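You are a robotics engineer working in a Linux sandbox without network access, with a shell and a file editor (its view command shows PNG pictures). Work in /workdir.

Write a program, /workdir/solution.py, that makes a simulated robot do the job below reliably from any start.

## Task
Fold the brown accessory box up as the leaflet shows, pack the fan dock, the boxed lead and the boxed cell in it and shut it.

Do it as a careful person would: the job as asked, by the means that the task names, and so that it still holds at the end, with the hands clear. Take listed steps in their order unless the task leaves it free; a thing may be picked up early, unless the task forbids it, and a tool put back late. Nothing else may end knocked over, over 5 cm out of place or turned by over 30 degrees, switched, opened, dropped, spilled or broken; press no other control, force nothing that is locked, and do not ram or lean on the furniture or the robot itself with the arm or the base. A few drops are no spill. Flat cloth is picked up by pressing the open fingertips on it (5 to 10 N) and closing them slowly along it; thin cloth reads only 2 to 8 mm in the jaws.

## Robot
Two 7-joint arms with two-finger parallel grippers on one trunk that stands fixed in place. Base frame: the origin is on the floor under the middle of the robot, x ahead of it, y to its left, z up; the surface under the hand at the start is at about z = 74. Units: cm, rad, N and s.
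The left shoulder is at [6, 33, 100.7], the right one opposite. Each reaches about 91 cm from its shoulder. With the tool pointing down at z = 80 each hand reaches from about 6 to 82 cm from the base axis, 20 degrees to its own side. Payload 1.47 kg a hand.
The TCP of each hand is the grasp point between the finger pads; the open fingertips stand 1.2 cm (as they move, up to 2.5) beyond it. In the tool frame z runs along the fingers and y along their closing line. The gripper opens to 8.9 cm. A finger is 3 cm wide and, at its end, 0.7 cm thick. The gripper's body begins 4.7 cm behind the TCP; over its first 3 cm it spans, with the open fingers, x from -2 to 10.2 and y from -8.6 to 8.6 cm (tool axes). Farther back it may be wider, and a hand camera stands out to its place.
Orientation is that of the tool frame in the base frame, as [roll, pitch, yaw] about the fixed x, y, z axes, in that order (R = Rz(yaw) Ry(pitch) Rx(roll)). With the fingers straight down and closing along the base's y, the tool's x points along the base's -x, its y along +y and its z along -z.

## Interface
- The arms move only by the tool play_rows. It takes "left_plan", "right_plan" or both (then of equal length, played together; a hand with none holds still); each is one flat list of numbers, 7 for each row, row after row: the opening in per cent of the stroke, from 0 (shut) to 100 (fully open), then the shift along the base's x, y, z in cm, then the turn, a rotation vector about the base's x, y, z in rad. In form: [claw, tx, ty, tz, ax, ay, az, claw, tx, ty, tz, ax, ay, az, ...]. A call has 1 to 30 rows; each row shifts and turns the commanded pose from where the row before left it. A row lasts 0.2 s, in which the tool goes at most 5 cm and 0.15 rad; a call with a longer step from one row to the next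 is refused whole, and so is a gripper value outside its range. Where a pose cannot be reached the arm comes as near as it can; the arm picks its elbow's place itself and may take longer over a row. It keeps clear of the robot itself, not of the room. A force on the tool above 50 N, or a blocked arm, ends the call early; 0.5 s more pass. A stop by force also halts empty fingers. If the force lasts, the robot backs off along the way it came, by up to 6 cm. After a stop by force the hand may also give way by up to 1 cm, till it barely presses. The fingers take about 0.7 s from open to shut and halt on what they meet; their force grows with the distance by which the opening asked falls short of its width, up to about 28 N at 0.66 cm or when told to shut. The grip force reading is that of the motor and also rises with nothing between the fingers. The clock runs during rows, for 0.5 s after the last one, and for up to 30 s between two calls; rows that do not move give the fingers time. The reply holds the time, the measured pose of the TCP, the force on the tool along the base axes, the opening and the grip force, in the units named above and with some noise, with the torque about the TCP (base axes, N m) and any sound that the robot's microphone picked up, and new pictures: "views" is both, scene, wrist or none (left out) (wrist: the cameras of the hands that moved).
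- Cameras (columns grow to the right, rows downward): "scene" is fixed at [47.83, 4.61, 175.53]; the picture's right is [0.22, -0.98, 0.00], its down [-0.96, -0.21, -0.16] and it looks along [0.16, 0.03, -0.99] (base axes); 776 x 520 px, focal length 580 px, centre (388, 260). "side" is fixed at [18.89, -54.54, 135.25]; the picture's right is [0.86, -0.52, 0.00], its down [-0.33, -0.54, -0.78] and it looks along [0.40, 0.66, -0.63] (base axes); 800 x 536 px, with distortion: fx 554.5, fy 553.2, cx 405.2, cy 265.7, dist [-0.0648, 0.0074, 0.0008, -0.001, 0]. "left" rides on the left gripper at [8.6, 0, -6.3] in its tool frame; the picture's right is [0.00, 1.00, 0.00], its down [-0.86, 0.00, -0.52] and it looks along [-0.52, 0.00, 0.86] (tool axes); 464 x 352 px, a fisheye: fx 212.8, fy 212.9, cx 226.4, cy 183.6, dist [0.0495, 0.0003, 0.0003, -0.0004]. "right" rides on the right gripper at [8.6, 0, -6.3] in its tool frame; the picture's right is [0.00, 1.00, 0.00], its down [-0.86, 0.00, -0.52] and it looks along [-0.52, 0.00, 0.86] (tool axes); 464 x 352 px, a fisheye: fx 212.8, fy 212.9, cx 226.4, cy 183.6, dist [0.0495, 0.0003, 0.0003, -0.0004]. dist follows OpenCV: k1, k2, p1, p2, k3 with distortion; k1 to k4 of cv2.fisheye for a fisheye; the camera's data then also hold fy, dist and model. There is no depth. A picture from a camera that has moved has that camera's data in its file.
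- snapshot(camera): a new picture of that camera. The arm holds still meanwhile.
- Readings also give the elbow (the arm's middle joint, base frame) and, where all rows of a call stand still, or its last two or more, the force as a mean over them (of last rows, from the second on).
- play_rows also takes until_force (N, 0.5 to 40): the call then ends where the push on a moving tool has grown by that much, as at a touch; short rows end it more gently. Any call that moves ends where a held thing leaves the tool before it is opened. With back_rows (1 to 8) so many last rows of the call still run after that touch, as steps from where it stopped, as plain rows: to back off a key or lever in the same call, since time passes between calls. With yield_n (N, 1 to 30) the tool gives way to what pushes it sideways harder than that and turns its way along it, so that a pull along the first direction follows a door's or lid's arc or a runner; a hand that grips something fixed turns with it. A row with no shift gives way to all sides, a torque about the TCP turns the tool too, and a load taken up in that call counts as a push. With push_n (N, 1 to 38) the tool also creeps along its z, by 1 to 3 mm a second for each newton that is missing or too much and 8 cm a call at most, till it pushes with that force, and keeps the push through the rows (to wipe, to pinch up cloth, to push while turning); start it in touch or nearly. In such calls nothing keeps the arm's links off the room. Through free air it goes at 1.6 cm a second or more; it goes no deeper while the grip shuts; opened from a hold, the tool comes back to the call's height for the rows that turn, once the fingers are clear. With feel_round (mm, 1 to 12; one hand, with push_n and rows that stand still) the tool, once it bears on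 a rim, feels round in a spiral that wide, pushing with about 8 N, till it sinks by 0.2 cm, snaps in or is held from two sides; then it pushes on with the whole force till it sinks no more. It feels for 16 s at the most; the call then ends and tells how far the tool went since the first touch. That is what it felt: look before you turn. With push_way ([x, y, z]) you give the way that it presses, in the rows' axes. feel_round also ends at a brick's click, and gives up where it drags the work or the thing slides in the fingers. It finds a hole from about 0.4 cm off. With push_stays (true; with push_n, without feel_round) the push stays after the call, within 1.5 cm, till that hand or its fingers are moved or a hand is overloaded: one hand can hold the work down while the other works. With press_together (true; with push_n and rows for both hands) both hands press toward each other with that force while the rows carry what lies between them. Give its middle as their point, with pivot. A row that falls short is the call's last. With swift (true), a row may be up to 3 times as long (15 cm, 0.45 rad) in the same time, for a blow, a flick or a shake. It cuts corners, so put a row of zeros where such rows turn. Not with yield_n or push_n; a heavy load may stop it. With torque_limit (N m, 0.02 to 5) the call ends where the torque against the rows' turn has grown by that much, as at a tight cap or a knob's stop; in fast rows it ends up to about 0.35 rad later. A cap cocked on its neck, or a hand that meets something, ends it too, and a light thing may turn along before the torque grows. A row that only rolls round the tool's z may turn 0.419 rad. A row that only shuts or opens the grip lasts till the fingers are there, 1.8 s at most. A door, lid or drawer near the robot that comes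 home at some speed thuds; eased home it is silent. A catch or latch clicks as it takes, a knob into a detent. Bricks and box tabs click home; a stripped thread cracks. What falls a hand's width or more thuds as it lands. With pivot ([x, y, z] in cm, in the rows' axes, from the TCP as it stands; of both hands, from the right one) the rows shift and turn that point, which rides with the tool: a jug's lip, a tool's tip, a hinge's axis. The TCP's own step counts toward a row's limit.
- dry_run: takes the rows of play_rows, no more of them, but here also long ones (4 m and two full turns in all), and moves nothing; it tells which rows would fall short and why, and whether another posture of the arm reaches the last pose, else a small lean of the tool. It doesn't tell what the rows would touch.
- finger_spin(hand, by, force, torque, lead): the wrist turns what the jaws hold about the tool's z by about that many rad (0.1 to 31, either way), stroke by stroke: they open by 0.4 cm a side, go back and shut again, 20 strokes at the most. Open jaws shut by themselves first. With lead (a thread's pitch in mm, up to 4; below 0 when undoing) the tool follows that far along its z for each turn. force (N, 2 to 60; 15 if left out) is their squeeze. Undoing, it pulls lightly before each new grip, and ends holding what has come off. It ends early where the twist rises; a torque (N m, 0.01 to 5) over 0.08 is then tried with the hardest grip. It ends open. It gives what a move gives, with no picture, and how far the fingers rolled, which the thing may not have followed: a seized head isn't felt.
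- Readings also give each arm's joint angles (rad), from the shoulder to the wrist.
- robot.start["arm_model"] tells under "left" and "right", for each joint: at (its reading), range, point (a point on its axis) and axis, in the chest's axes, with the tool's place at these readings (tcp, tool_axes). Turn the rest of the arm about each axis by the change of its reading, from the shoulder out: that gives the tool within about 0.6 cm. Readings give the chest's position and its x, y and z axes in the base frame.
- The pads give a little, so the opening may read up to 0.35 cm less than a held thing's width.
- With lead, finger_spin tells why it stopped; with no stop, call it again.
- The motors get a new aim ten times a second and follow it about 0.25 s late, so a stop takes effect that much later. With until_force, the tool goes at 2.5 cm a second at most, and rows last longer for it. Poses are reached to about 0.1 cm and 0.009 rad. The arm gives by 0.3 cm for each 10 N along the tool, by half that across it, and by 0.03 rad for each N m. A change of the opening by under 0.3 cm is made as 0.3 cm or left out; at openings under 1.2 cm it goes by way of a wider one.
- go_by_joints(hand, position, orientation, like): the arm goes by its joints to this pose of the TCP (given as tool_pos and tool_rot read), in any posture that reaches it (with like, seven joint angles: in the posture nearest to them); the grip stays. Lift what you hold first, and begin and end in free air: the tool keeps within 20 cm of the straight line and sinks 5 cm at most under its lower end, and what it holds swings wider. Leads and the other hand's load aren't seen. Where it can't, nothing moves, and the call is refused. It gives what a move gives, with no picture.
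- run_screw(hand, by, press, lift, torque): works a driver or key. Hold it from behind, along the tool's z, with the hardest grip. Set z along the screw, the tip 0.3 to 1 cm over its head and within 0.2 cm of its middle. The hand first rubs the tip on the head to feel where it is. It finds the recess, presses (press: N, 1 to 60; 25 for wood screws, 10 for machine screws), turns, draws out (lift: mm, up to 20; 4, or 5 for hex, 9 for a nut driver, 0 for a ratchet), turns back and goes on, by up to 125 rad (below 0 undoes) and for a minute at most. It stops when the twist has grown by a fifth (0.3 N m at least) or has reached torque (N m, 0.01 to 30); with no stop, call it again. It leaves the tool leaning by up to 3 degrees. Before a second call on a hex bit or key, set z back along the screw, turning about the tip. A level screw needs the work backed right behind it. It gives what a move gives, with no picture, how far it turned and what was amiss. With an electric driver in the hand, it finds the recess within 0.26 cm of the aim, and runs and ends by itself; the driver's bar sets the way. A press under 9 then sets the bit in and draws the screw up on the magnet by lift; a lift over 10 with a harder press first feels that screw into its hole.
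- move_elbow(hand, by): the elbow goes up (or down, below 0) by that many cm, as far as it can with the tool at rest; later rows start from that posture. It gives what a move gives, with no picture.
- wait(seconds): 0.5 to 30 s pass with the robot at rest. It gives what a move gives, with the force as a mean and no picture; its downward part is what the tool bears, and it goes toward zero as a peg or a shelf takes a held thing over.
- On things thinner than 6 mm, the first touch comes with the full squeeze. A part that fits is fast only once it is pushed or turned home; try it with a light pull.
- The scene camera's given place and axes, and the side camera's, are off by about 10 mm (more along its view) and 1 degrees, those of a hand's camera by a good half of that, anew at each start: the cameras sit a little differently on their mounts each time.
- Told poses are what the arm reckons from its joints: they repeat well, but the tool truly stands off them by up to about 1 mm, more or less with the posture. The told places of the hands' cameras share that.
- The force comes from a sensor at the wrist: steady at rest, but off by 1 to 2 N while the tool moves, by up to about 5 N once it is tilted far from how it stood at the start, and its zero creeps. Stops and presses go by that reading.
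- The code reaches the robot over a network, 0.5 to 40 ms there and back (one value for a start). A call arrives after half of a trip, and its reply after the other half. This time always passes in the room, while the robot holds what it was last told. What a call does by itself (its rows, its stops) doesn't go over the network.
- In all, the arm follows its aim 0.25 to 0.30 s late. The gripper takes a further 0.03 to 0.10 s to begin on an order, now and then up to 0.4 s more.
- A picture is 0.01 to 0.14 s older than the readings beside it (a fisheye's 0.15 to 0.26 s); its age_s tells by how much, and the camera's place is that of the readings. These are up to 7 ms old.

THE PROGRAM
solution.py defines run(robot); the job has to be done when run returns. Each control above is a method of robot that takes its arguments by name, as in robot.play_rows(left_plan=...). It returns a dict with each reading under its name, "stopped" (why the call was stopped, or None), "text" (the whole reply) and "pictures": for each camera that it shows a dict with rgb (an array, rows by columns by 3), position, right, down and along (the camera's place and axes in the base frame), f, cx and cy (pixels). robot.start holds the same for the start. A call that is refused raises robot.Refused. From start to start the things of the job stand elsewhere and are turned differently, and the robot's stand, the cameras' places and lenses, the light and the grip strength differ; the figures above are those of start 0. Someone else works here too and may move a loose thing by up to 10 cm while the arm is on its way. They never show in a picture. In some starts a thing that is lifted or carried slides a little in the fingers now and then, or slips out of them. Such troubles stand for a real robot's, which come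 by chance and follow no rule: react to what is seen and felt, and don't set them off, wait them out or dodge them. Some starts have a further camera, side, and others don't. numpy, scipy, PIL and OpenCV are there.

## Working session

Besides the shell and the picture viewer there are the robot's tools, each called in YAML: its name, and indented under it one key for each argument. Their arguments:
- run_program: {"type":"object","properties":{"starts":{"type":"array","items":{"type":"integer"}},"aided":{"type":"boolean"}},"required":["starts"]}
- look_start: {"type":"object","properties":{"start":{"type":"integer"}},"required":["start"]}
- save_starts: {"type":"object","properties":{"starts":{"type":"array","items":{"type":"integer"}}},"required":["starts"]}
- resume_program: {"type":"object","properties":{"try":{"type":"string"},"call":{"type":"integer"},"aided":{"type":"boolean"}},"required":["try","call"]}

Start 0 reads:
t: 0.0
left_tool_pos: [39.49, 24.18, 105.78]
left_tool_rot: [3.142, -0.002, -3.142]
left_contact_force: [0.0, 0.0, 0.0]
left_torque: [0.0, 0.0, 0.0]
left_grip_width: 8.87
left_finger_force: 0.2
left_joint angles: [1.326, -0.707, -0.764, 2.185, -0.466, 1.517, -2.416]
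left_elbow: [5.59, 49.6, 125.41]
right_tool_pos: [45.73, -7.29, 99.67]
right_tool_rot: [3.142, 0.0, -3.141]
right_contact_force: [0.0, 0.0, 0.0]
right_torque: [0.0, 0.0, 0.0]
right_grip_width: 8.87
right_finger_force: 0.1
right_joint angles: [0.506, -0.007, 0.068, 1.963, 0.0, 1.185, -2.567]
right_elbow: [10.21, -30.2, 130.0]
chest position: [-0.0, 0.0, 100.71]
chest axes: [[1.0, -0.0002, 0.0], [0.0002, 1.0, 0.0], [0.0, 0.0, 1.0]]
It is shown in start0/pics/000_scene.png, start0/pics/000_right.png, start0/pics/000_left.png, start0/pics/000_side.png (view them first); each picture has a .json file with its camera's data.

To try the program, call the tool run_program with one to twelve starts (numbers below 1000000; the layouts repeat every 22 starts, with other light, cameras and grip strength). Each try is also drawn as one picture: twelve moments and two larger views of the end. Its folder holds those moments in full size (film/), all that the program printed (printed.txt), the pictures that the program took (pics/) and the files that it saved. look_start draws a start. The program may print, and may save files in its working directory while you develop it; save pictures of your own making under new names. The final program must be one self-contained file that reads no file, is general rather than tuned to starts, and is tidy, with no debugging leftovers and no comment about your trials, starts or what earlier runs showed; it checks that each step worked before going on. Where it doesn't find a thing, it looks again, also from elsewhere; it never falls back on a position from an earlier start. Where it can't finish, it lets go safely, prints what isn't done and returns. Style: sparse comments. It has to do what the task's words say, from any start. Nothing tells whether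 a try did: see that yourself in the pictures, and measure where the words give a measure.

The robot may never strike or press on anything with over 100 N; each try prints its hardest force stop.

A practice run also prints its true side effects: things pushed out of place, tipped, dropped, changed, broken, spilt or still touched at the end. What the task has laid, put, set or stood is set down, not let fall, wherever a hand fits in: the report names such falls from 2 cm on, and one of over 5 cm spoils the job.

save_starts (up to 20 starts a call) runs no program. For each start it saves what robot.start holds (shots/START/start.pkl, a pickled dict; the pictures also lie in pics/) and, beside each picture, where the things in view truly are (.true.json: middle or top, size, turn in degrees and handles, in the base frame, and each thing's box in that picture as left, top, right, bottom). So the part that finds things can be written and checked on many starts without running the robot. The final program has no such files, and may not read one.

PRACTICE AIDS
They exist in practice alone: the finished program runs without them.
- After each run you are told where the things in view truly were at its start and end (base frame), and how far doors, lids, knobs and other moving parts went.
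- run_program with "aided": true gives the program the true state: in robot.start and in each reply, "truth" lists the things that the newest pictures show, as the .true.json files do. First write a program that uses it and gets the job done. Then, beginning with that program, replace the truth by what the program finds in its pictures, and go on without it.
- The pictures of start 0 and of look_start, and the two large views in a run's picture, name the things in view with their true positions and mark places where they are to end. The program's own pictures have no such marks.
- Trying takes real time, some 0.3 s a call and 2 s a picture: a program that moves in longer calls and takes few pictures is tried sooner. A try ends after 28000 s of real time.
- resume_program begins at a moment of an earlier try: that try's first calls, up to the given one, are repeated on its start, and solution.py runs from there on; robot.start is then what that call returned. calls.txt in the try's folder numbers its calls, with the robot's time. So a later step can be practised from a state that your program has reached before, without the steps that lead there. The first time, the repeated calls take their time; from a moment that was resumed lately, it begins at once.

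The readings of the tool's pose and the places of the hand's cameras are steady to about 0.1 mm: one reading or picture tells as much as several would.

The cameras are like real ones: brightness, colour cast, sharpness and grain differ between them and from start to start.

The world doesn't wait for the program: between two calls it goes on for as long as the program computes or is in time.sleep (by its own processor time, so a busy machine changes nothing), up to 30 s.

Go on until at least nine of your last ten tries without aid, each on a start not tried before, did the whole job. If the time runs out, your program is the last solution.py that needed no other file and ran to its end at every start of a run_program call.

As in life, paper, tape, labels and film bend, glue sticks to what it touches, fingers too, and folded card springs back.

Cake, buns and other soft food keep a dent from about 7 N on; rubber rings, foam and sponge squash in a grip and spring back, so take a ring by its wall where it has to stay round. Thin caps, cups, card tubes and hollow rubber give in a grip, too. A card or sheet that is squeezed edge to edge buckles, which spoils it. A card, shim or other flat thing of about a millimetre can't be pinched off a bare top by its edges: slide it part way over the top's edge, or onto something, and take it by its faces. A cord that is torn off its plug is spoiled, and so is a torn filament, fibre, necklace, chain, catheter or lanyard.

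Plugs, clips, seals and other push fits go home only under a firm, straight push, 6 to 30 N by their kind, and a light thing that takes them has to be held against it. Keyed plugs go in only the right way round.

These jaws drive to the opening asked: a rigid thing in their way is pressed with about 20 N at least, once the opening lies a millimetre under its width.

```bash
cd /workdir; ls -laR . | head -50; cat start0/pics/*.json; nproc; free -g; python3 -V
```

```text
.:
total 16
drwxr-xr-x  4 agent agent 4096 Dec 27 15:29 .
drwxr-xr-x 22 root  root  4096 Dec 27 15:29 ..
drwxr-xr-x  2 agent agent 4096 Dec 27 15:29 pics
drwxr-xr-x  3 agent agent 4096 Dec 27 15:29 start0

./pics:
total 8
drwxr-xr-x 2 agent agent 4096 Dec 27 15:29 .
drwxr-xr-x 4 agent agent 4096 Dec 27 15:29 ..

./start0:
total 12
drwxr-xr-x 3 agent agent 4096 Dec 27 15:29 .
drwxr-xr-x 4 agent agent 4096 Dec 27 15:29 ..
drwxr-xr-x 2 agent agent 4096 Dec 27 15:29 pics

./start0/pics:
total 1608
drwxr-xr-x 2 agent agent   4096 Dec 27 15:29 .
drwxr-xr-x 3 agent agent   4096 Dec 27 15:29 ..
-rw-r--r-- 1 agent agent    267 Jan  1  1970 000_left.json
-rw-r--r-- 1 agent agent 229985 Jan  1  1970 000_left.png
-rw-r--r-- 1 agent agent    267 Jan  1  1970 000_right.json
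-rw-r--r-- 1 agent agent 252049 Jan  1  1970 000_right.png
-rw-r--r-- 1 agent agent    193 Jan  1  1970 000_scene.json
-rw-r--r-- 1 agent agent 619856 Jan  1  1970 000_scene.png
-rw-r--r-- 1 agent agent    275 Jan  1  1970 000_side.json
-rw-r--r-- 1 agent agent 511801 Jan  1  1970 000_side.png
{"position": [30.81, 24.12, 112.01], "right": [-0.0013, 1.0, 0.0014], "down": [0.8568, 0.0005, 0.5156], "along": [0.5156, 0.002, -0.8568], "f": 212.8, "cx": 226.4, "cy": 183.6, "fy": 212.9, "dist": [0.0495, 0.0003, 0.0003, -0.0004], "model": "fisheye", "age_s": 0.17}{"position": [37.11, -7.3, 106.03], "right": [-0.0007, 1.0, 0.0009], "down": [0.8561, 0.0001, 0.5168], "along": [0.5168, 0.001, -0.8561], "f": 212.8, "cx": 226.4, "cy": 183.6, "fy": 212.9, "dist": [0.0495, 0.0003, 0.0003, -0.0004], "model": "fisheye", "age_s": 0.192}{"position": [47.83, 4.61, 175.53], "right": [0.2156, -0.9765, 0.0], "down": [-0.964, -0.2128, -0.1597], "along": [0.156, 0.0344, -0.9872], "f": 580.5, "cx": 388.0, "cy": 260.0, "age_s": 0.037}{"position": [18.89, -54.54, 135.25], "right": [0.8561, -0.5168, 0.0], "down": [-0.3255, -0.5393, -0.7767], "along": [0.4014, 0.6649, -0.6299], "f": 554.5, "cx": 405.2, "cy": 265.7, "fy": 553.2, "dist": [-0.0648, 0.0074, 0.0008, -0.001, 0], "model": "radial", "age_s": 0.047}2
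               total        used        free      shared  buff/cache   available
Mem:               3           0           3           0           0           3
Swap:              0           0           0
Python 3.13.15
```

View /workdir/start0/pics/000_scene.png

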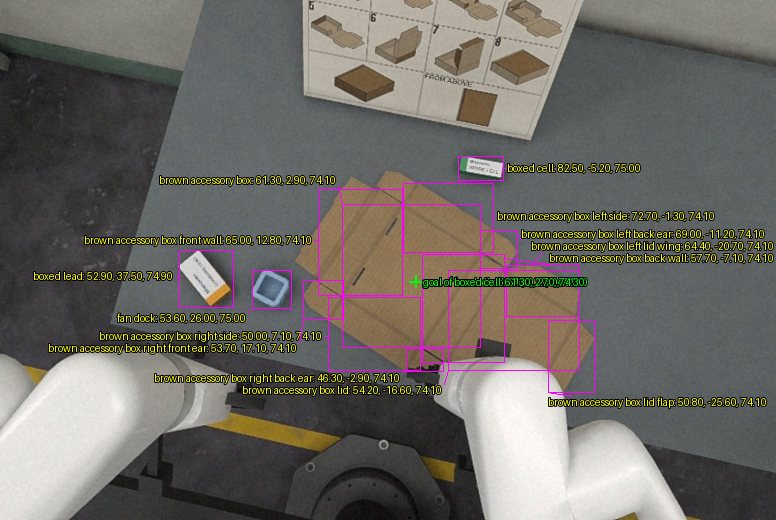

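View /workdir/start0/pics/000_side.png

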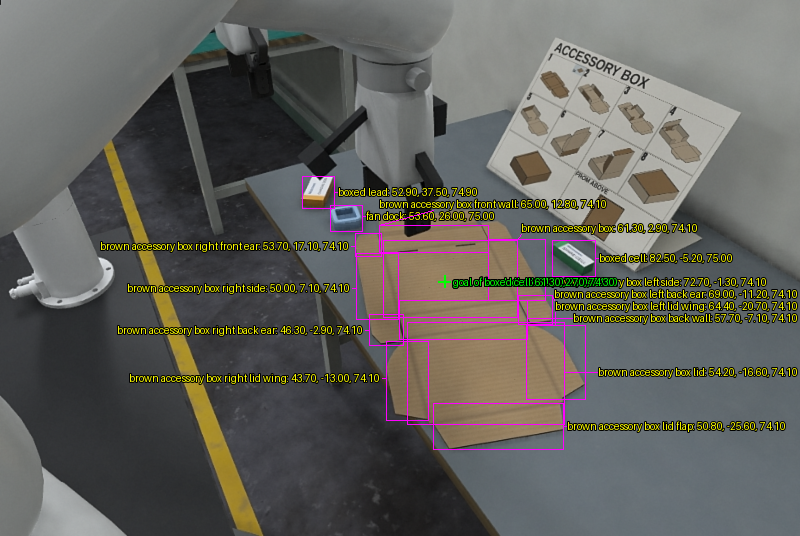

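View /workdir/start0/pics/000_right.png

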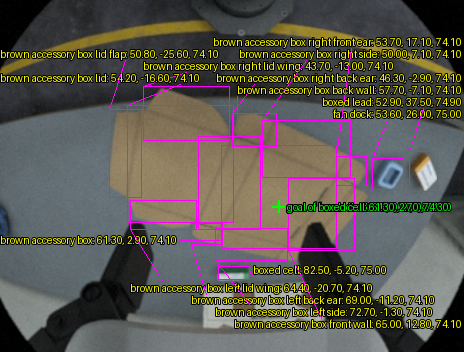

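View /workdir/start0/pics/000_left.png

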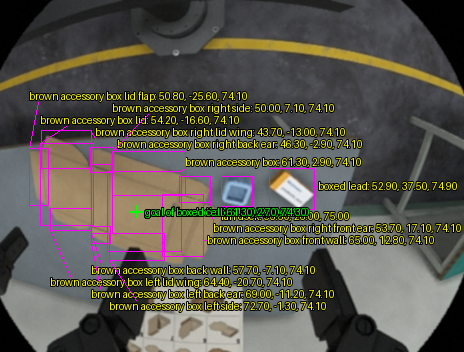

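save_starts:
  starts: [0,1,2,3,4,5,6,7,8,9,10,11,12,13,14,15,16,17,18,19]

```text
shots/0: start.pkl, pics/000_scene.true.json, pics/000_right.true.json, pics/000_left.true.json, pics/000_side.true.json
shots/1: start.pkl, pics/000_scene.true.json, pics/000_right.true.json, pics/000_left.true.json, pics/000_side.true.json
shots/2: start.pkl, pics/000_scene.true.json, pics/000_right.true.json, pics/000_left.true.json, pics/000_side.true.json
shots/3: start.pkl, pics/000_scene.true.json, pics/000_right.true.json, pics/000_left.true.json, pics/000_side.true.json
shots/4: start.pkl, pics/000_scene.true.json, pics/000_right.true.json, pics/000_left.true.json, pics/000_side.true.json
shots/5: start.pkl, pics/000_scene.true.json, pics/000_right.true.json, pics/000_left.true.json, pics/000_side.true.json
shots/6: start.pkl, pics/000_scene.true.json, pics/000_right.true.json, pics/000_left.true.json, pics/000_side.true.json
shots/7: start.pkl, pics/000_scene.true.json, pics/000_right.true.json, pics/000_left.true.json, pics/000_side.true.json
shots/8: start.pkl, pics/000_scene.true.json, pics/000_right.true.json, pics/000_left.true.json, pics/000_side.true.json
shots/9: start.pkl, pics/000_scene.true.json, pics/000_right.true.json, pics/000_left.true.json, pics/000_side.true.json
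shots/10: start.pkl, pics/000_scene.true.json, pics/000_right.true.json, pics/000_left.true.json, pics/000_side.true.json
shots/11: start.pkl, pics/000_scene.true.json, pics/000_right.true.json, pics/000_left.true.json, pics/000_side.true.json
shots/12: start.pkl, pics/000_scene.true.json, pics/000_right.true.json, pics/000_left.true.json, pics/000_side.true.json
shots/13: start.pkl, pics/000_scene.true.json, pics/000_right.true.json, pics/000_left.true.json, pics/000_side.true.json
shots/14: start.pkl, pics/000_scene.true.json, pics/000_right.true.json, pics/000_left.true.json, pics/000_side.true.json
shots/15: start.pkl, pics/000_scene.true.json, pics/000_right.true.json, pics/000_left.true.json, pics/000_side.true.json
shots/16: start.pkl, pics/000_scene.true.json, pics/000_right.true.json, pics/000_left.true.json, pics/000_side.true.json
shots/17: start.pkl, pics/000_scene.true.json, pics/000_right.true.json, pics/000_left.true.json, pics/000_side.true.json
shots/18: start.pkl, pics/000_scene.true.json, pics/000_right.true.json, pics/000_left.true.json, pics/000_side.true.json
shots/19: start.pkl, pics/000_scene.true.json, pics/000_right.true.json, pics/000_left.true.json, pics/000_side.true.json
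```

save_starts:
  starts: [20,21]

```text
shots/20: start.pkl, pics/000_scene.true.json, pics/000_right.true.json, pics/000_left.true.json, pics/000_side.true.json
shots/21: start.pkl, pics/000_scene.true.json, pics/000_right.true.json, pics/000_left.true.json, pics/000_side.true.json
```

```bash
cd /workdir; ls -R shots/0; cat shots/0/pics/000_scene.true.json; echo; python3 -c "
import pickle
s=pickle.load(open('shots/0/start.pkl','rb'))
for k,v in s.items():
    if k=='pictures':
        for c,p in v.items(): print(c,{a:(b if a!='rgb' else b.shape) for a,b in p.items()})
    else: print(k,repr(v))
"; pip list 2>/dev/null
```

```text
shots/0:
pics
start.pkl

shots/0/pics:
000_left.json
000_left.png
000_left.true.json
000_right.json
000_right.png
000_right.true.json
000_scene.json
000_scene.png
000_scene.true.json
000_side.json
000_side.png
000_side.true.json
{"time_s": 0.0, "things": [{"name": "brown accessory box", "centre": [61.3, 2.9, 74.1], "size": [19.3, 16.3, 0.3], "yaw": 160.0, "tilt": 0, "foot_top_z": [74.0, 74.3], "box": [342, 204, 480, 347]}, {"name": "fan dock", "centre": [53.6, 26.0, 75.0], "size": [5.4, 5.4, 2.0], "yaw": 75.0, "tilt": 0, "foot_top_z": [74.0, 76.0], "box": [252, 270, 291, 308]}, {"name": "brown accessory box inside", "top": [61.3, 2.7, 74.3], "size": [16.6, 12.6], "yaw": 160.0}, {"name": "boxed lead", "centre": [52.9, 37.5, 74.9], "size": [9.0, 4.4, 1.9], "yaw": 53.0, "tilt": 0, "foot_top_z": [74.0, 75.9], "box": [179, 250, 233, 307]}, {"name": "boxed cell", "centre": [82.5, -5.2, 75.0], "size": [7.4, 2.6, 2.1], "yaw": -88.0, "tilt": 0, "foot_top_z": [74.0, 76.1], "box": [458, 156, 503, 180]}, {"name": "brown accessory box right back ear", "centre": [46.3, -2.9, 74.1], "handles": [[46.0, -5.0, 74.1]], "moves": "turns", "axis": [-0.94, 0.35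, 0.0], "pivot": [47.2, -0.2, 74.1], "now": 0.0, "shut_open": [90.0, 0.0], "box": [406, 348, 443, 371]}, {"name": "brown accessory box right lid wing", "centre": [43.7, -13.0, 74.1], "handles": [[41.9, -13.6, 74.1]], "moves": "turns", "axis": [0.35, 0.94, 0.0], "pivot": [45.5, -13.4, 74.1], "now": 0.0, "shut_open": [90.0, 0.0]}, {"name": "brown accessory box back wall", "centre": [57.7, -7.1, 74.1], "moves": "turns", "axis": [-0.94, 0.35, 0.0], "pivot": [58.5, -4.8, 74.1], "now": -0.0, "shut_open": [90.0, 0.0], "box": [422, 254, 504, 362]}, {"name": "brown accessory box lid", "centre": [54.2, -16.6, 74.1], "moves": "turns", "axis": [-0.94, 0.35, 0.0], "pivot": [56.8, -9.4, 74.1], "now": 0.0, "shut_open": [90.0, 0.0], "box": [448, 270, 579, 370]}, {"name": "brown accessory box right side", "centre": [50.0, 7.1, 74.1], "moves": "turns", "axis": [0.35, 0.94, 0.0], "pivot": [52.3, 6.2, 74.1], "now": 0.0, "shut_open": [90.0, 0.0], "box": [328, 297, 420, 370]}, {"name": "brown accessory box lid flap", "centre": [50.8, -25.6, 74.1], "handles": [[50.4, -26.8, 74.1]], "moves": "turns", "axis": [-0.94, 0.35, 0.0], "pivot": [51.5, -23.7, 74.1], "now": 0.0, "shut_open": [90.0, 0.0], "box": [548, 320, 594, 392]}, {"name": "brown accessory box left lid wing", "centre": [64.4, -20.7, 74.1], "handles": [[65.4, -22.3, 74.1]], "moves": "turns", "axis": [-0.35, -0.94, 0.0], "pivot": [62.8, -19.8, 74.1], "now": 0.0, "shut_open": [90.0, 0.0], "box": [506, 265, 579, 316]}, {"name": "brown accessory box left back ear", "centre": [69.0, -11.2, 74.1], "handles": [[67.4, -12.9, 74.1]], "moves": "turns", "axis": [-0.94, 0.35, 0.0], "pivot": [70.1, -8.7, 74.1], "now": 0.0, "shut_open": [90.0, 0.0], "box": [480, 230, 517, 268]}, {"name": "brown accessory box right front ear", "centre": [53.7, 17.1,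 74.1], "handles": [[54.9, 19.1, 74.1]], "moves": "turns", "axis": [0.94, -0.35, 0.0], "pivot": [52.6, 14.4, 74.1], "now": -0.0, "shut_open": [90.0, 0.0], "box": [303, 280, 343, 319]}, {"name": "brown accessory box left side", "centre": [72.7, -1.3, 74.1], "moves": "turns", "axis": [-0.35, -0.94, 0.0], "pivot": [70.4, -0.5, 74.1], "now": 0.0, "shut_open": [90.0, 0.0], "box": [403, 183, 493, 252]}, {"name": "brown accessory box front wall", "centre": [65.0, 12.8, 74.1], "moves": "turns", "axis": [0.94, -0.35, 0.0], "pivot": [64.2, 10.5, 74.1], "now": -0.0, "shut_open": [90.0, 0.0], "box": [318, 189, 402, 295]}]}
stopped None
text 't: 0.0\nleft_tool_pos: [39.49, 24.18, 105.78]\nleft_tool_rot: [3.142, -0.002, -3.142]\nleft_contact_force: [0.0, 0.0, 0.0]\nleft_torque: [0.0, 0.0, 0.0]\nleft_grip_width: 8.87\nleft_finger_force: 0.2\nleft_joint angles: [1.326, -0.707, -0.764, 2.185, -0.466, 1.517, -2.416]\nleft_elbow: [5.59, 49.6, 125.41]\nright_tool_pos: [45.73, -7.29, 99.67]\nright_tool_rot: [3.142, 0.0, -3.141]\nright_contact_force: [0.0, 0.0, 0.0]\nright_torque: [0.0, 0.0, 0.0]\nright_grip_width: 8.87\nright_finger_force: 0.1\nright_joint angles: [0.506, -0.007, 0.068, 1.963, 0.0, 1.185, -2.567]\nright_elbow: [10.21, -30.2, 130.0]\nchest position: [-0.0, 0.0, 100.71]\nchest axes: [[1.0, -0.0002, 0.0], [0.0002, 1.0, 0.0], [0.0, 0.0, 1.0]]'
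t 0.0
left_tool_pos [39.49, 24.18, 105.78]
left_tool_rot [3.142, -0.002, -3.142]
left_contact_force [0.0, 0.0, 0.0]
left_torque [0.0, 0.0, 0.0]
left_grip_width 8.87
left_finger_force 0.2
left_joint angles [1.326, -0.707, -0.764, 2.185, -0.466, 1.517, -2.416]
left_elbow [5.59, 49.6, 125.41]
right_tool_pos [45.73, -7.29, 99.67]
right_tool_rot [3.142, 0.0, -3.141]
right_contact_force [0.0, 0.0, 0.0]
right_torque [0.0, 0.0, 0.0]
right_grip_width 8.87
right_finger_force 0.1
right_joint angles [0.506, -0.007, 0.068, 1.963, 0.0, 1.185, -2.567]
right_elbow [10.21, -30.2, 130.0]
chest position [-0.0, 0.0, 100.71]
chest axes [[1.0, -0.0002, 0.0], [0.0002, 1.0, 0.0], [0.0, 0.0, 1.0]]
scene {'position': array([ 47.83,   4.61, 175.53]), 'right': array([ 0.2156, -0.9765,  0.    ]), 'down': array([-0.964 , -0.2128, -0.1597]), 'along': array([ 0.156 ,  0.0344, -0.9872]), 'f': 580.5, 'cx': 388.0, 'cy': 260.0, 'age_s': 0.037, 'rgb': (520, 776, 3)}
right {'position': array([ 37.11,  -7.3 , 106.03]), 'right': array([-7.e-04,  1.e+00,  9.e-04]), 'down': array([8.561e-01, 1.000e-04, 5.168e-01]), 'along': array([ 0.5168,  0.001 , -0.8561]), 'f': 212.8, 'cx': 226.4, 'cy': 183.6, 'fy': 212.9, 'dist': array([ 0.0495,  0.0003,  0.0003, -0.0004]), 'model': 'fisheye', 'age_s': 0.192, 'rgb': (352, 464, 3)}
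left {'position': array([ 30.81,  24.12, 112.01]), 'right': array([-0.0013,  1.    ,  0.0014]), 'down': array([8.568e-01, 5.000e-04, 5.156e-01]), 'along': array([ 0.5156,  0.002 , -0.8568]), 'f': 212.8, 'cx': 226.4, 'cy': 183.6, 'fy': 212.9, 'dist': array([ 0.0495,  0.0003,  0.0003, -0.0004]), 'model': 'fisheye', 'age_s': 0.17, 'rgb': (352, 464, 3)}
side {'position': array([ 18.89, -54.54, 135.25]), 'right': array([ 0.8561, -0.5168,  0.    ]), 'down': array([-0.3255, -0.5393, -0.7767]), 'along': array([ 0.4014,  0.6649, -0.6299]), 'f': 554.5, 'cx': 405.2, 'cy': 265.7, 'fy': 553.2, 'dist': array([-0.0648,  0.0074,  0.0008, -0.001 ,  0.    ]), 'model': 'radial', 'age_s': 0.047, 'rgb': (536, 800, 3)}
arm_model {'left': {'at': [1.32732, -0.70721, -0.76376, 2.18533, -0.46653, 1.51704, -2.41554], 'range': [[-3.05433, 3.05433], [-2.02458, 2.05949], [-3.05433, 3.05433], [-0.05236, 3.15905], [-3.05433, 3.05433], [-1.65806, 3.10669], [-3.05433, 3.05433]], 'point': [[6.0, 33.0, 0.0], [6.0, 33.0, 0.0], [1.41, 51.48, 22.27], [5.63, 49.55, 24.74], [33.81, 29.21, 29.77], [33.81, 29.21, 29.77], [39.48, 24.17, 20.06]], 'axis': [[0.0, 0.0, -1.0], [0.9705, 0.2411, 0.0], [0.1567, -0.6306, -0.7602], [0.5742, 0.6844, -0.4493], [-0.7469, 0.6627, 0.0549], [0.6637, 0.748, -0.0002], [0.001, -0.0006, 1.0]], 'slides': [False, False, False, False, False, False, False], 'tcp': [39.47, 24.18, 5.08], 'tool_axes': [[-1.0, -0.0003, 0.001], [-0.0002, 1.0, 0.0006], [-0.001, 0.0006, -1.0]]}, 'right': {'at': [0.50615, -0.00646, 0.06842, 1.96262, 0.00017, 1.1849, -2.56651], 'range': [[-3.05433, 3.05433], [-2.02458, 2.05949], [-3.05433, 3.05433], [-0.05236, 3.15905], [-3.05433, 3.05433], [-1.65806, 3.10669], [-3.05433, 3.05433]], 'point': [[6.0, -33.0, 0.0], [6.0, -33.0, 0.0], [5.84, -33.09, 29.3], [10.24, -30.24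, 29.33], [39.33, -11.41, 23.64], [39.33, -11.41, 23.64], [45.72, -7.28, 13.94]], 'axis': [[0.0, 0.0, 1.0], [-0.4848, 0.8746, 0.0], [-0.0056, -0.0031, 1.0], [-0.5434, 0.8395, -0.0004], [0.778, 0.5034, -0.376], [-0.5433, 0.8395, -0.0002], [0.0005, 0.0001, -1.0]], 'slides': [False, False, False, False, False, False, False], 'tcp': [45.73, -7.28, -1.04], 'tool_axes': [[-1.0, 0.0006, -0.0005], [0.0006, 1.0, 0.0001], [0.0005, 0.0001, -1.0]]}}
```

```bash
cd /workdir; mkdir -p tmp; python3 -c "
import pickle,json,cv2,numpy as np
ims=[]
for i in range(22):
    s=pickle.load(open(f'shots/{i}/start.pkl','rb'))
    T={}
    import glob
    for f in glob.glob(f'shots/{i}/pics/*.true.json'):
        for t in json.load(open(f))['things']: T[t['name']]=t
    b=T['brown accessory box']
    print(i,list(s['pictures']),b['centre'],b['size'],b['yaw'],T['brown accessory box inside']['size'], 'lid',T['brown accessory box lid']['centre'])
    for n in T:
        if not n.startswith('brown'): print('     ',n,T[n].get('centre'),T[n].get('size'),T[n].get('yaw'))
    print('    L',s['left_tool_pos'],'R',s['right_tool_pos'], s['chest position'])
    im=s['pictures']['scene']['rgb'][:,:,::-1].copy()
    cv2.putText(im,str(i),(10,40),0,1.3,(0,255,255),3)
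    ims.append(cv2.resize(im,(582,390)))
ims+= [ims[0]*0]*2
for k in range(2):
    cv2.imwrite(f'tmp/m{k}.png',np.vstack([np.hstack(ims[k*12+r*3:k*12+r*3+3]) for r in range(4)]))
"
```

```text
0 ['scene', 'right', 'left', 'side'] [61.3, 2.9, 74.1] [19.3, 16.3, 0.3] 160.0 [16.6, 12.6] lid [54.2, -16.6, 74.1]
      fan dock [53.6, 26.0, 75.0] [5.4, 5.4, 2.0] 75.0
      boxed lead [52.9, 37.5, 74.9] [9.0, 4.4, 1.9] 53.0
      boxed cell [82.5, -5.2, 75.0] [7.4, 2.6, 2.1] -88.0
    L [39.49, 24.18, 105.78] R [45.73, -7.29, 99.67] [-0.0, 0.0, 100.71]
1 ['scene', 'right', 'left', 'side'] [60.5, -5.6, 74.1] [19.3, 16.3, 0.3] -158.0 [16.6, 12.6] lid [68.4, -24.8, 74.1]
      fan dock [46.0, 15.4, 75.0] [5.4, 5.4, 2.0] -124.0
      boxed lead [61.3, 26.1, 74.9] [9.0, 4.4, 1.9] 45.0
      boxed cell [53.5, -57.9, 75.0] [7.4, 2.6, 2.1] -13.0
    L [49.54, 13.97, 97.42] R [40.16, -23.06, 105.45] [-0.01, -0.02, 100.71]
2 ['scene', 'right', 'left', 'side'] [57.3, 18.5, 74.1] [19.3, 16.3, 0.3] 177.0 [16.6, 12.6] lid [56.4, -2.2, 74.1]
      fan dock [77.6, 35.4, 75.0] [5.4, 5.4, 2.0] 60.0
      boxed lead [45.1, 39.1, 74.9] [9.0, 4.4, 1.9] -141.0
      boxed cell [48.6, -23.4, 75.0] [7.4, 2.6, 2.1] 56.0
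    L [41.68, 33.36, 101.67] R [38.75, -5.59, 108.13] [0.02, 0.0, 100.69]
3 ['scene', 'right', 'left', 'side'] [51.0, 7.8, 74.1] [19.3, 16.3, 0.3] -148.0 [16.6, 12.6] lid [61.9, -9.8, 74.1]
      fan dock [39.2, 32.8, 75.0] [5.4, 5.4, 2.0] -18.0
      boxed lead [67.4, 31.2, 74.9] [9.0, 4.4, 1.9] 84.0
      boxed cell [59.9, -30.1, 75.0] [7.4, 2.6, 2.1] -54.0
    L [44.76, 29.28, 103.18] R [44.56, -12.54, 105.53] [-0.01, 0.02, 100.69]
4 ['scene', 'right', 'left', 'side'] [59.5, 2.6, 74.1] [19.3, 16.3, 0.3] -165.0 [16.6, 12.6] lid [65.0, -17.3, 74.1]
      fan dock [51.1, 37.3, 75.0] [5.4, 5.4, 2.0] 60.0
      boxed lead [68.2, 32.4, 74.9] [9.0, 4.4, 1.9] -85.0
      boxed cell [60.2, -41.0, 75.0] [7.4, 2.6, 2.1] 83.0
    L [45.0, 28.87, 97.98] R [53.02, -16.72, 97.52] [-0.0, 0.0, 100.7]
5 ['scene', 'right', 'left', 'side'] [59.8, -8.0, 74.1] [19.3, 16.3, 0.3] -152.0 [16.6, 12.6] lid [69.5, -26.4, 74.1]
      fan dock [72.7, 14.6, 75.0] [5.4, 5.4, 2.0] 23.0
      boxed lead [61.1, 20.4, 74.9] [9.0, 4.4, 1.9] 114.0
      boxed cell [51.5, -32.1, 75.0] [7.4, 2.6, 2.1] -154.0
    L [43.2, 16.46, 106.12] R [54.43, -31.98, 98.14] [-0.01, -0.0, 100.68]
6 ['scene', 'right', 'left', 'side'] [52.9, 2.4, 74.1] [19.3, 16.3, 0.3] -177.0 [16.6, 12.6] lid [53.9, -18.3, 74.1]
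      fan dock [61.7, 37.5, 75.0] [5.4, 5.4, 2.0] 128.0
      boxed lead [44.6, 30.1, 74.9] [9.0, 4.4, 1.9] 170.0
      boxed cell [63.6, -37.1, 75.0] [7.4, 2.6, 2.1] 110.0
    L [38.05, 26.41, 108.17] R [38.34, -7.88, 107.62] [0.02, 0.01, 100.71]
7 ['scene', 'right', 'left', 'side'] [65.7, 1.2, 74.1] [19.3, 16.3, 0.3] 150.0 [16.6, 12.6] lid [55.4, -16.8, 74.1]
      fan dock [76.1, 38.4, 75.0] [5.4, 5.4, 2.0] -56.0
      boxed lead [65.8, 33.1, 74.9] [9.0, 4.4, 1.9] -129.0
      boxed cell [51.1, -45.5, 75.0] [7.4, 2.6, 2.1] -28.0
    L [47.1, 25.22, 99.13] R [43.62, -15.58, 105.34] [0.0, 0.01, 100.69]
8 ['scene', 'right', 'left', 'side'] [62.6, -5.9, 74.1] [19.3, 16.3, 0.3] 158.0 [16.6, 12.6] lid [54.8, -25.1, 74.1]
      fan dock [73.3, 19.4, 75.0] [5.4, 5.4, 2.0] -164.0
      boxed lead [60.6, 25.2, 74.9] [9.0, 4.4, 1.9] 132.0
      boxed cell [57.6, -43.3, 75.0] [7.4, 2.6, 2.1] 158.0
    L [43.39, 16.07, 101.28] R [42.7, -17.8, 100.01] [0.01, -0.0, 100.7]Traceback (most recent call last):
  File "<string>", line 11, in <module>
    print(i,list(s['pictures']),b['centre'],b['size'],b['yaw'],T['brown accessory box inside']['size'], 'lid',T['brown accessory box lid']['centre'])
                                                                                                              ~^^^^^^^^^^^^^^^^^^^^^^^^^^^
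KeyError: 'brown accessory box lid'
```

View /workdir/tmp/m0.png

```text
The path /workdir/tmp/m0.png does not exist. Please provide a valid path.
```

View /workdir/tmp/m1.png

```text
The path /workdir/tmp/m1.png does not exist. Please provide a valid path.
```

```bash
cd /workdir; mkdir -p tmp; python3 -c "
import pickle,json,cv2,numpy as np
ims=[]
for i in range(22):
    s=pickle.load(open(f'shots/{i}/start.pkl','rb'))
    T={}
    import glob
    for f in glob.glob(f'shots/{i}/pics/*.true.json'):
        for t in json.load(open(f))['things']: T[t['name']]=t
    b=T['brown accessory box']
    if i>8:
      print(i,len(s['pictures']),b['centre'],b['size'],b['yaw'], [(n,T[n].get('centre'),T[n].get('yaw')) for n in T if not n.startswith('brown')])
    im=s['pictures']['scene']['rgb'][:,:,::-1].copy()
    cv2.putText(im,str(i),(10,40),0,1.3,(0,255,255),3)
    ims.append(cv2.resize(im,(582,390)))
ims+= [ims[0]*0]*2
for k in range(2):
    cv2.imwrite(f'tmp/m{k}.png',np.vstack([np.hstack(ims[k*12+r*3:k*12+r*3+3]) for r in range(4)]))
"
```

```text
9 4 [57.1, -2.6, 74.1] [19.3, 16.3, 0.3] -156.0 [('fan dock', [77.0, 12.2, 75.0], -94.0), ('boxed lead', [68.4, 21.2, 74.9], 92.0), ('boxed cell', [82.4, -46.3, 75.0], 103.0)]
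10 4 [53.2, 15.7, 74.1] [19.3, 16.3, 0.3] 157.0 [('fan dock', [49.6, 37.2, 75.0], -28.0), ('boxed lead', [49.6, 47.5, 74.9], 10.0), ('boxed cell', [54.0, -35.4, 75.0], 10.0)]
11 4 [51.3, 11.1, 74.1] [19.3, 16.3, 0.3] -171.0 [('fan dock', [61.6, 39.8, 75.0], -37.0), ('boxed lead', [41.6, 34.7, 74.9], 26.0), ('boxed cell', [73.6, -28.8, 75.0], 151.0)]
12 4 [62.7, 8.6, 74.1] [19.3, 16.3, 0.3] -171.0 [('fan dock', [74.4, 31.8, 75.0], 18.0), ('boxed lead', [57.5, 45.1, 74.9], 125.0), ('boxed cell', [74.3, -31.0, 75.0], 99.0)]
13 4 [52.4, 8.8, 74.1] [19.3, 16.3, 0.3] -179.0 [('fan dock', [73.7, 24.1, 75.0], -61.0), ('boxed lead', [55.5, 40.8, 74.9], 156.0), ('boxed cell', [46.1, -42.6, 75.0], -155.0)]
14 4 [59.5, 16.0, 74.1] [19.3, 16.3, 0.3] -177.0 [('fan dock', [46.0, 44.8, 75.0], 109.0), ('boxed lead', [56.3, 41.9, 74.9], -46.0), ('boxed cell', [44.4, -25.9, 75.0], 85.0)]
15 4 [50.4, 3.4, 74.1] [19.3, 16.3, 0.3] -179.0 [('fan dock', [59.9, 38.9, 75.0], -147.0), ('boxed lead', [33.5, 31.4, 74.9], 109.0), ('boxed cell', [57.9, -45.1, 75.0], -151.0)]
16 4 [61.2, 18.3, 74.1] [19.3, 16.3, 0.3] 146.0 [('fan dock', [65.5, 48.2, 75.0], 16.0), ('boxed lead', [83.9, 41.8, 74.9], 7.0), ('boxed cell', [78.4, -25.8, 75.0], -6.0)]
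17 4 [56.8, -7.0, 74.1] [19.3, 16.3, 0.3] 176.0 [('fan dock', [63.1, 23.7, 75.0], 93.0), ('boxed lead', [49.3, 20.2, 74.9], -150.0), ('boxed cell', [66.6, -43.3, 75.0], 151.0)]
18 4 [58.1, -4.8, 74.1] [19.3, 16.3, 0.3] 44.0 [('fan dock', [75.1, 29.9, 75.0], -30.0), ('boxed lead', [57.5, 36.4, 74.9], 76.0), ('boxed cell', [63.3, -35.2, 75.0], -67.0)]
19 4 [46.9, 7.2, 74.1] [19.3, 16.3, 0.3] -161.0 [('fan dock', [61.2, 30.1, 75.0], -90.0), ('boxed lead', [75.3, 40.8, 74.9], -102.0), ('boxed cell', [62.5, -48.2, 75.0], -175.0)]
20 4 [67.4, 7.9, 74.1] [19.3, 16.3, 0.3] 143.0 [('fan dock', [71.7, 33.6, 75.0], -106.0), ('boxed lead', [54.5, 26.5, 74.9], -167.0), ('boxed cell', [70.8, -36.9, 75.0], -158.0)]
21 4 [56.7, 4.8, 74.1] [19.3, 16.3, 0.3] -165.0 [('fan dock', [74.8, 25.1, 75.0], 23.0), ('boxed lead', [45.9, 28.7, 74.9], 27.0), ('boxed cell', [57.7, -34.4, 75.0], 177.0)]
```

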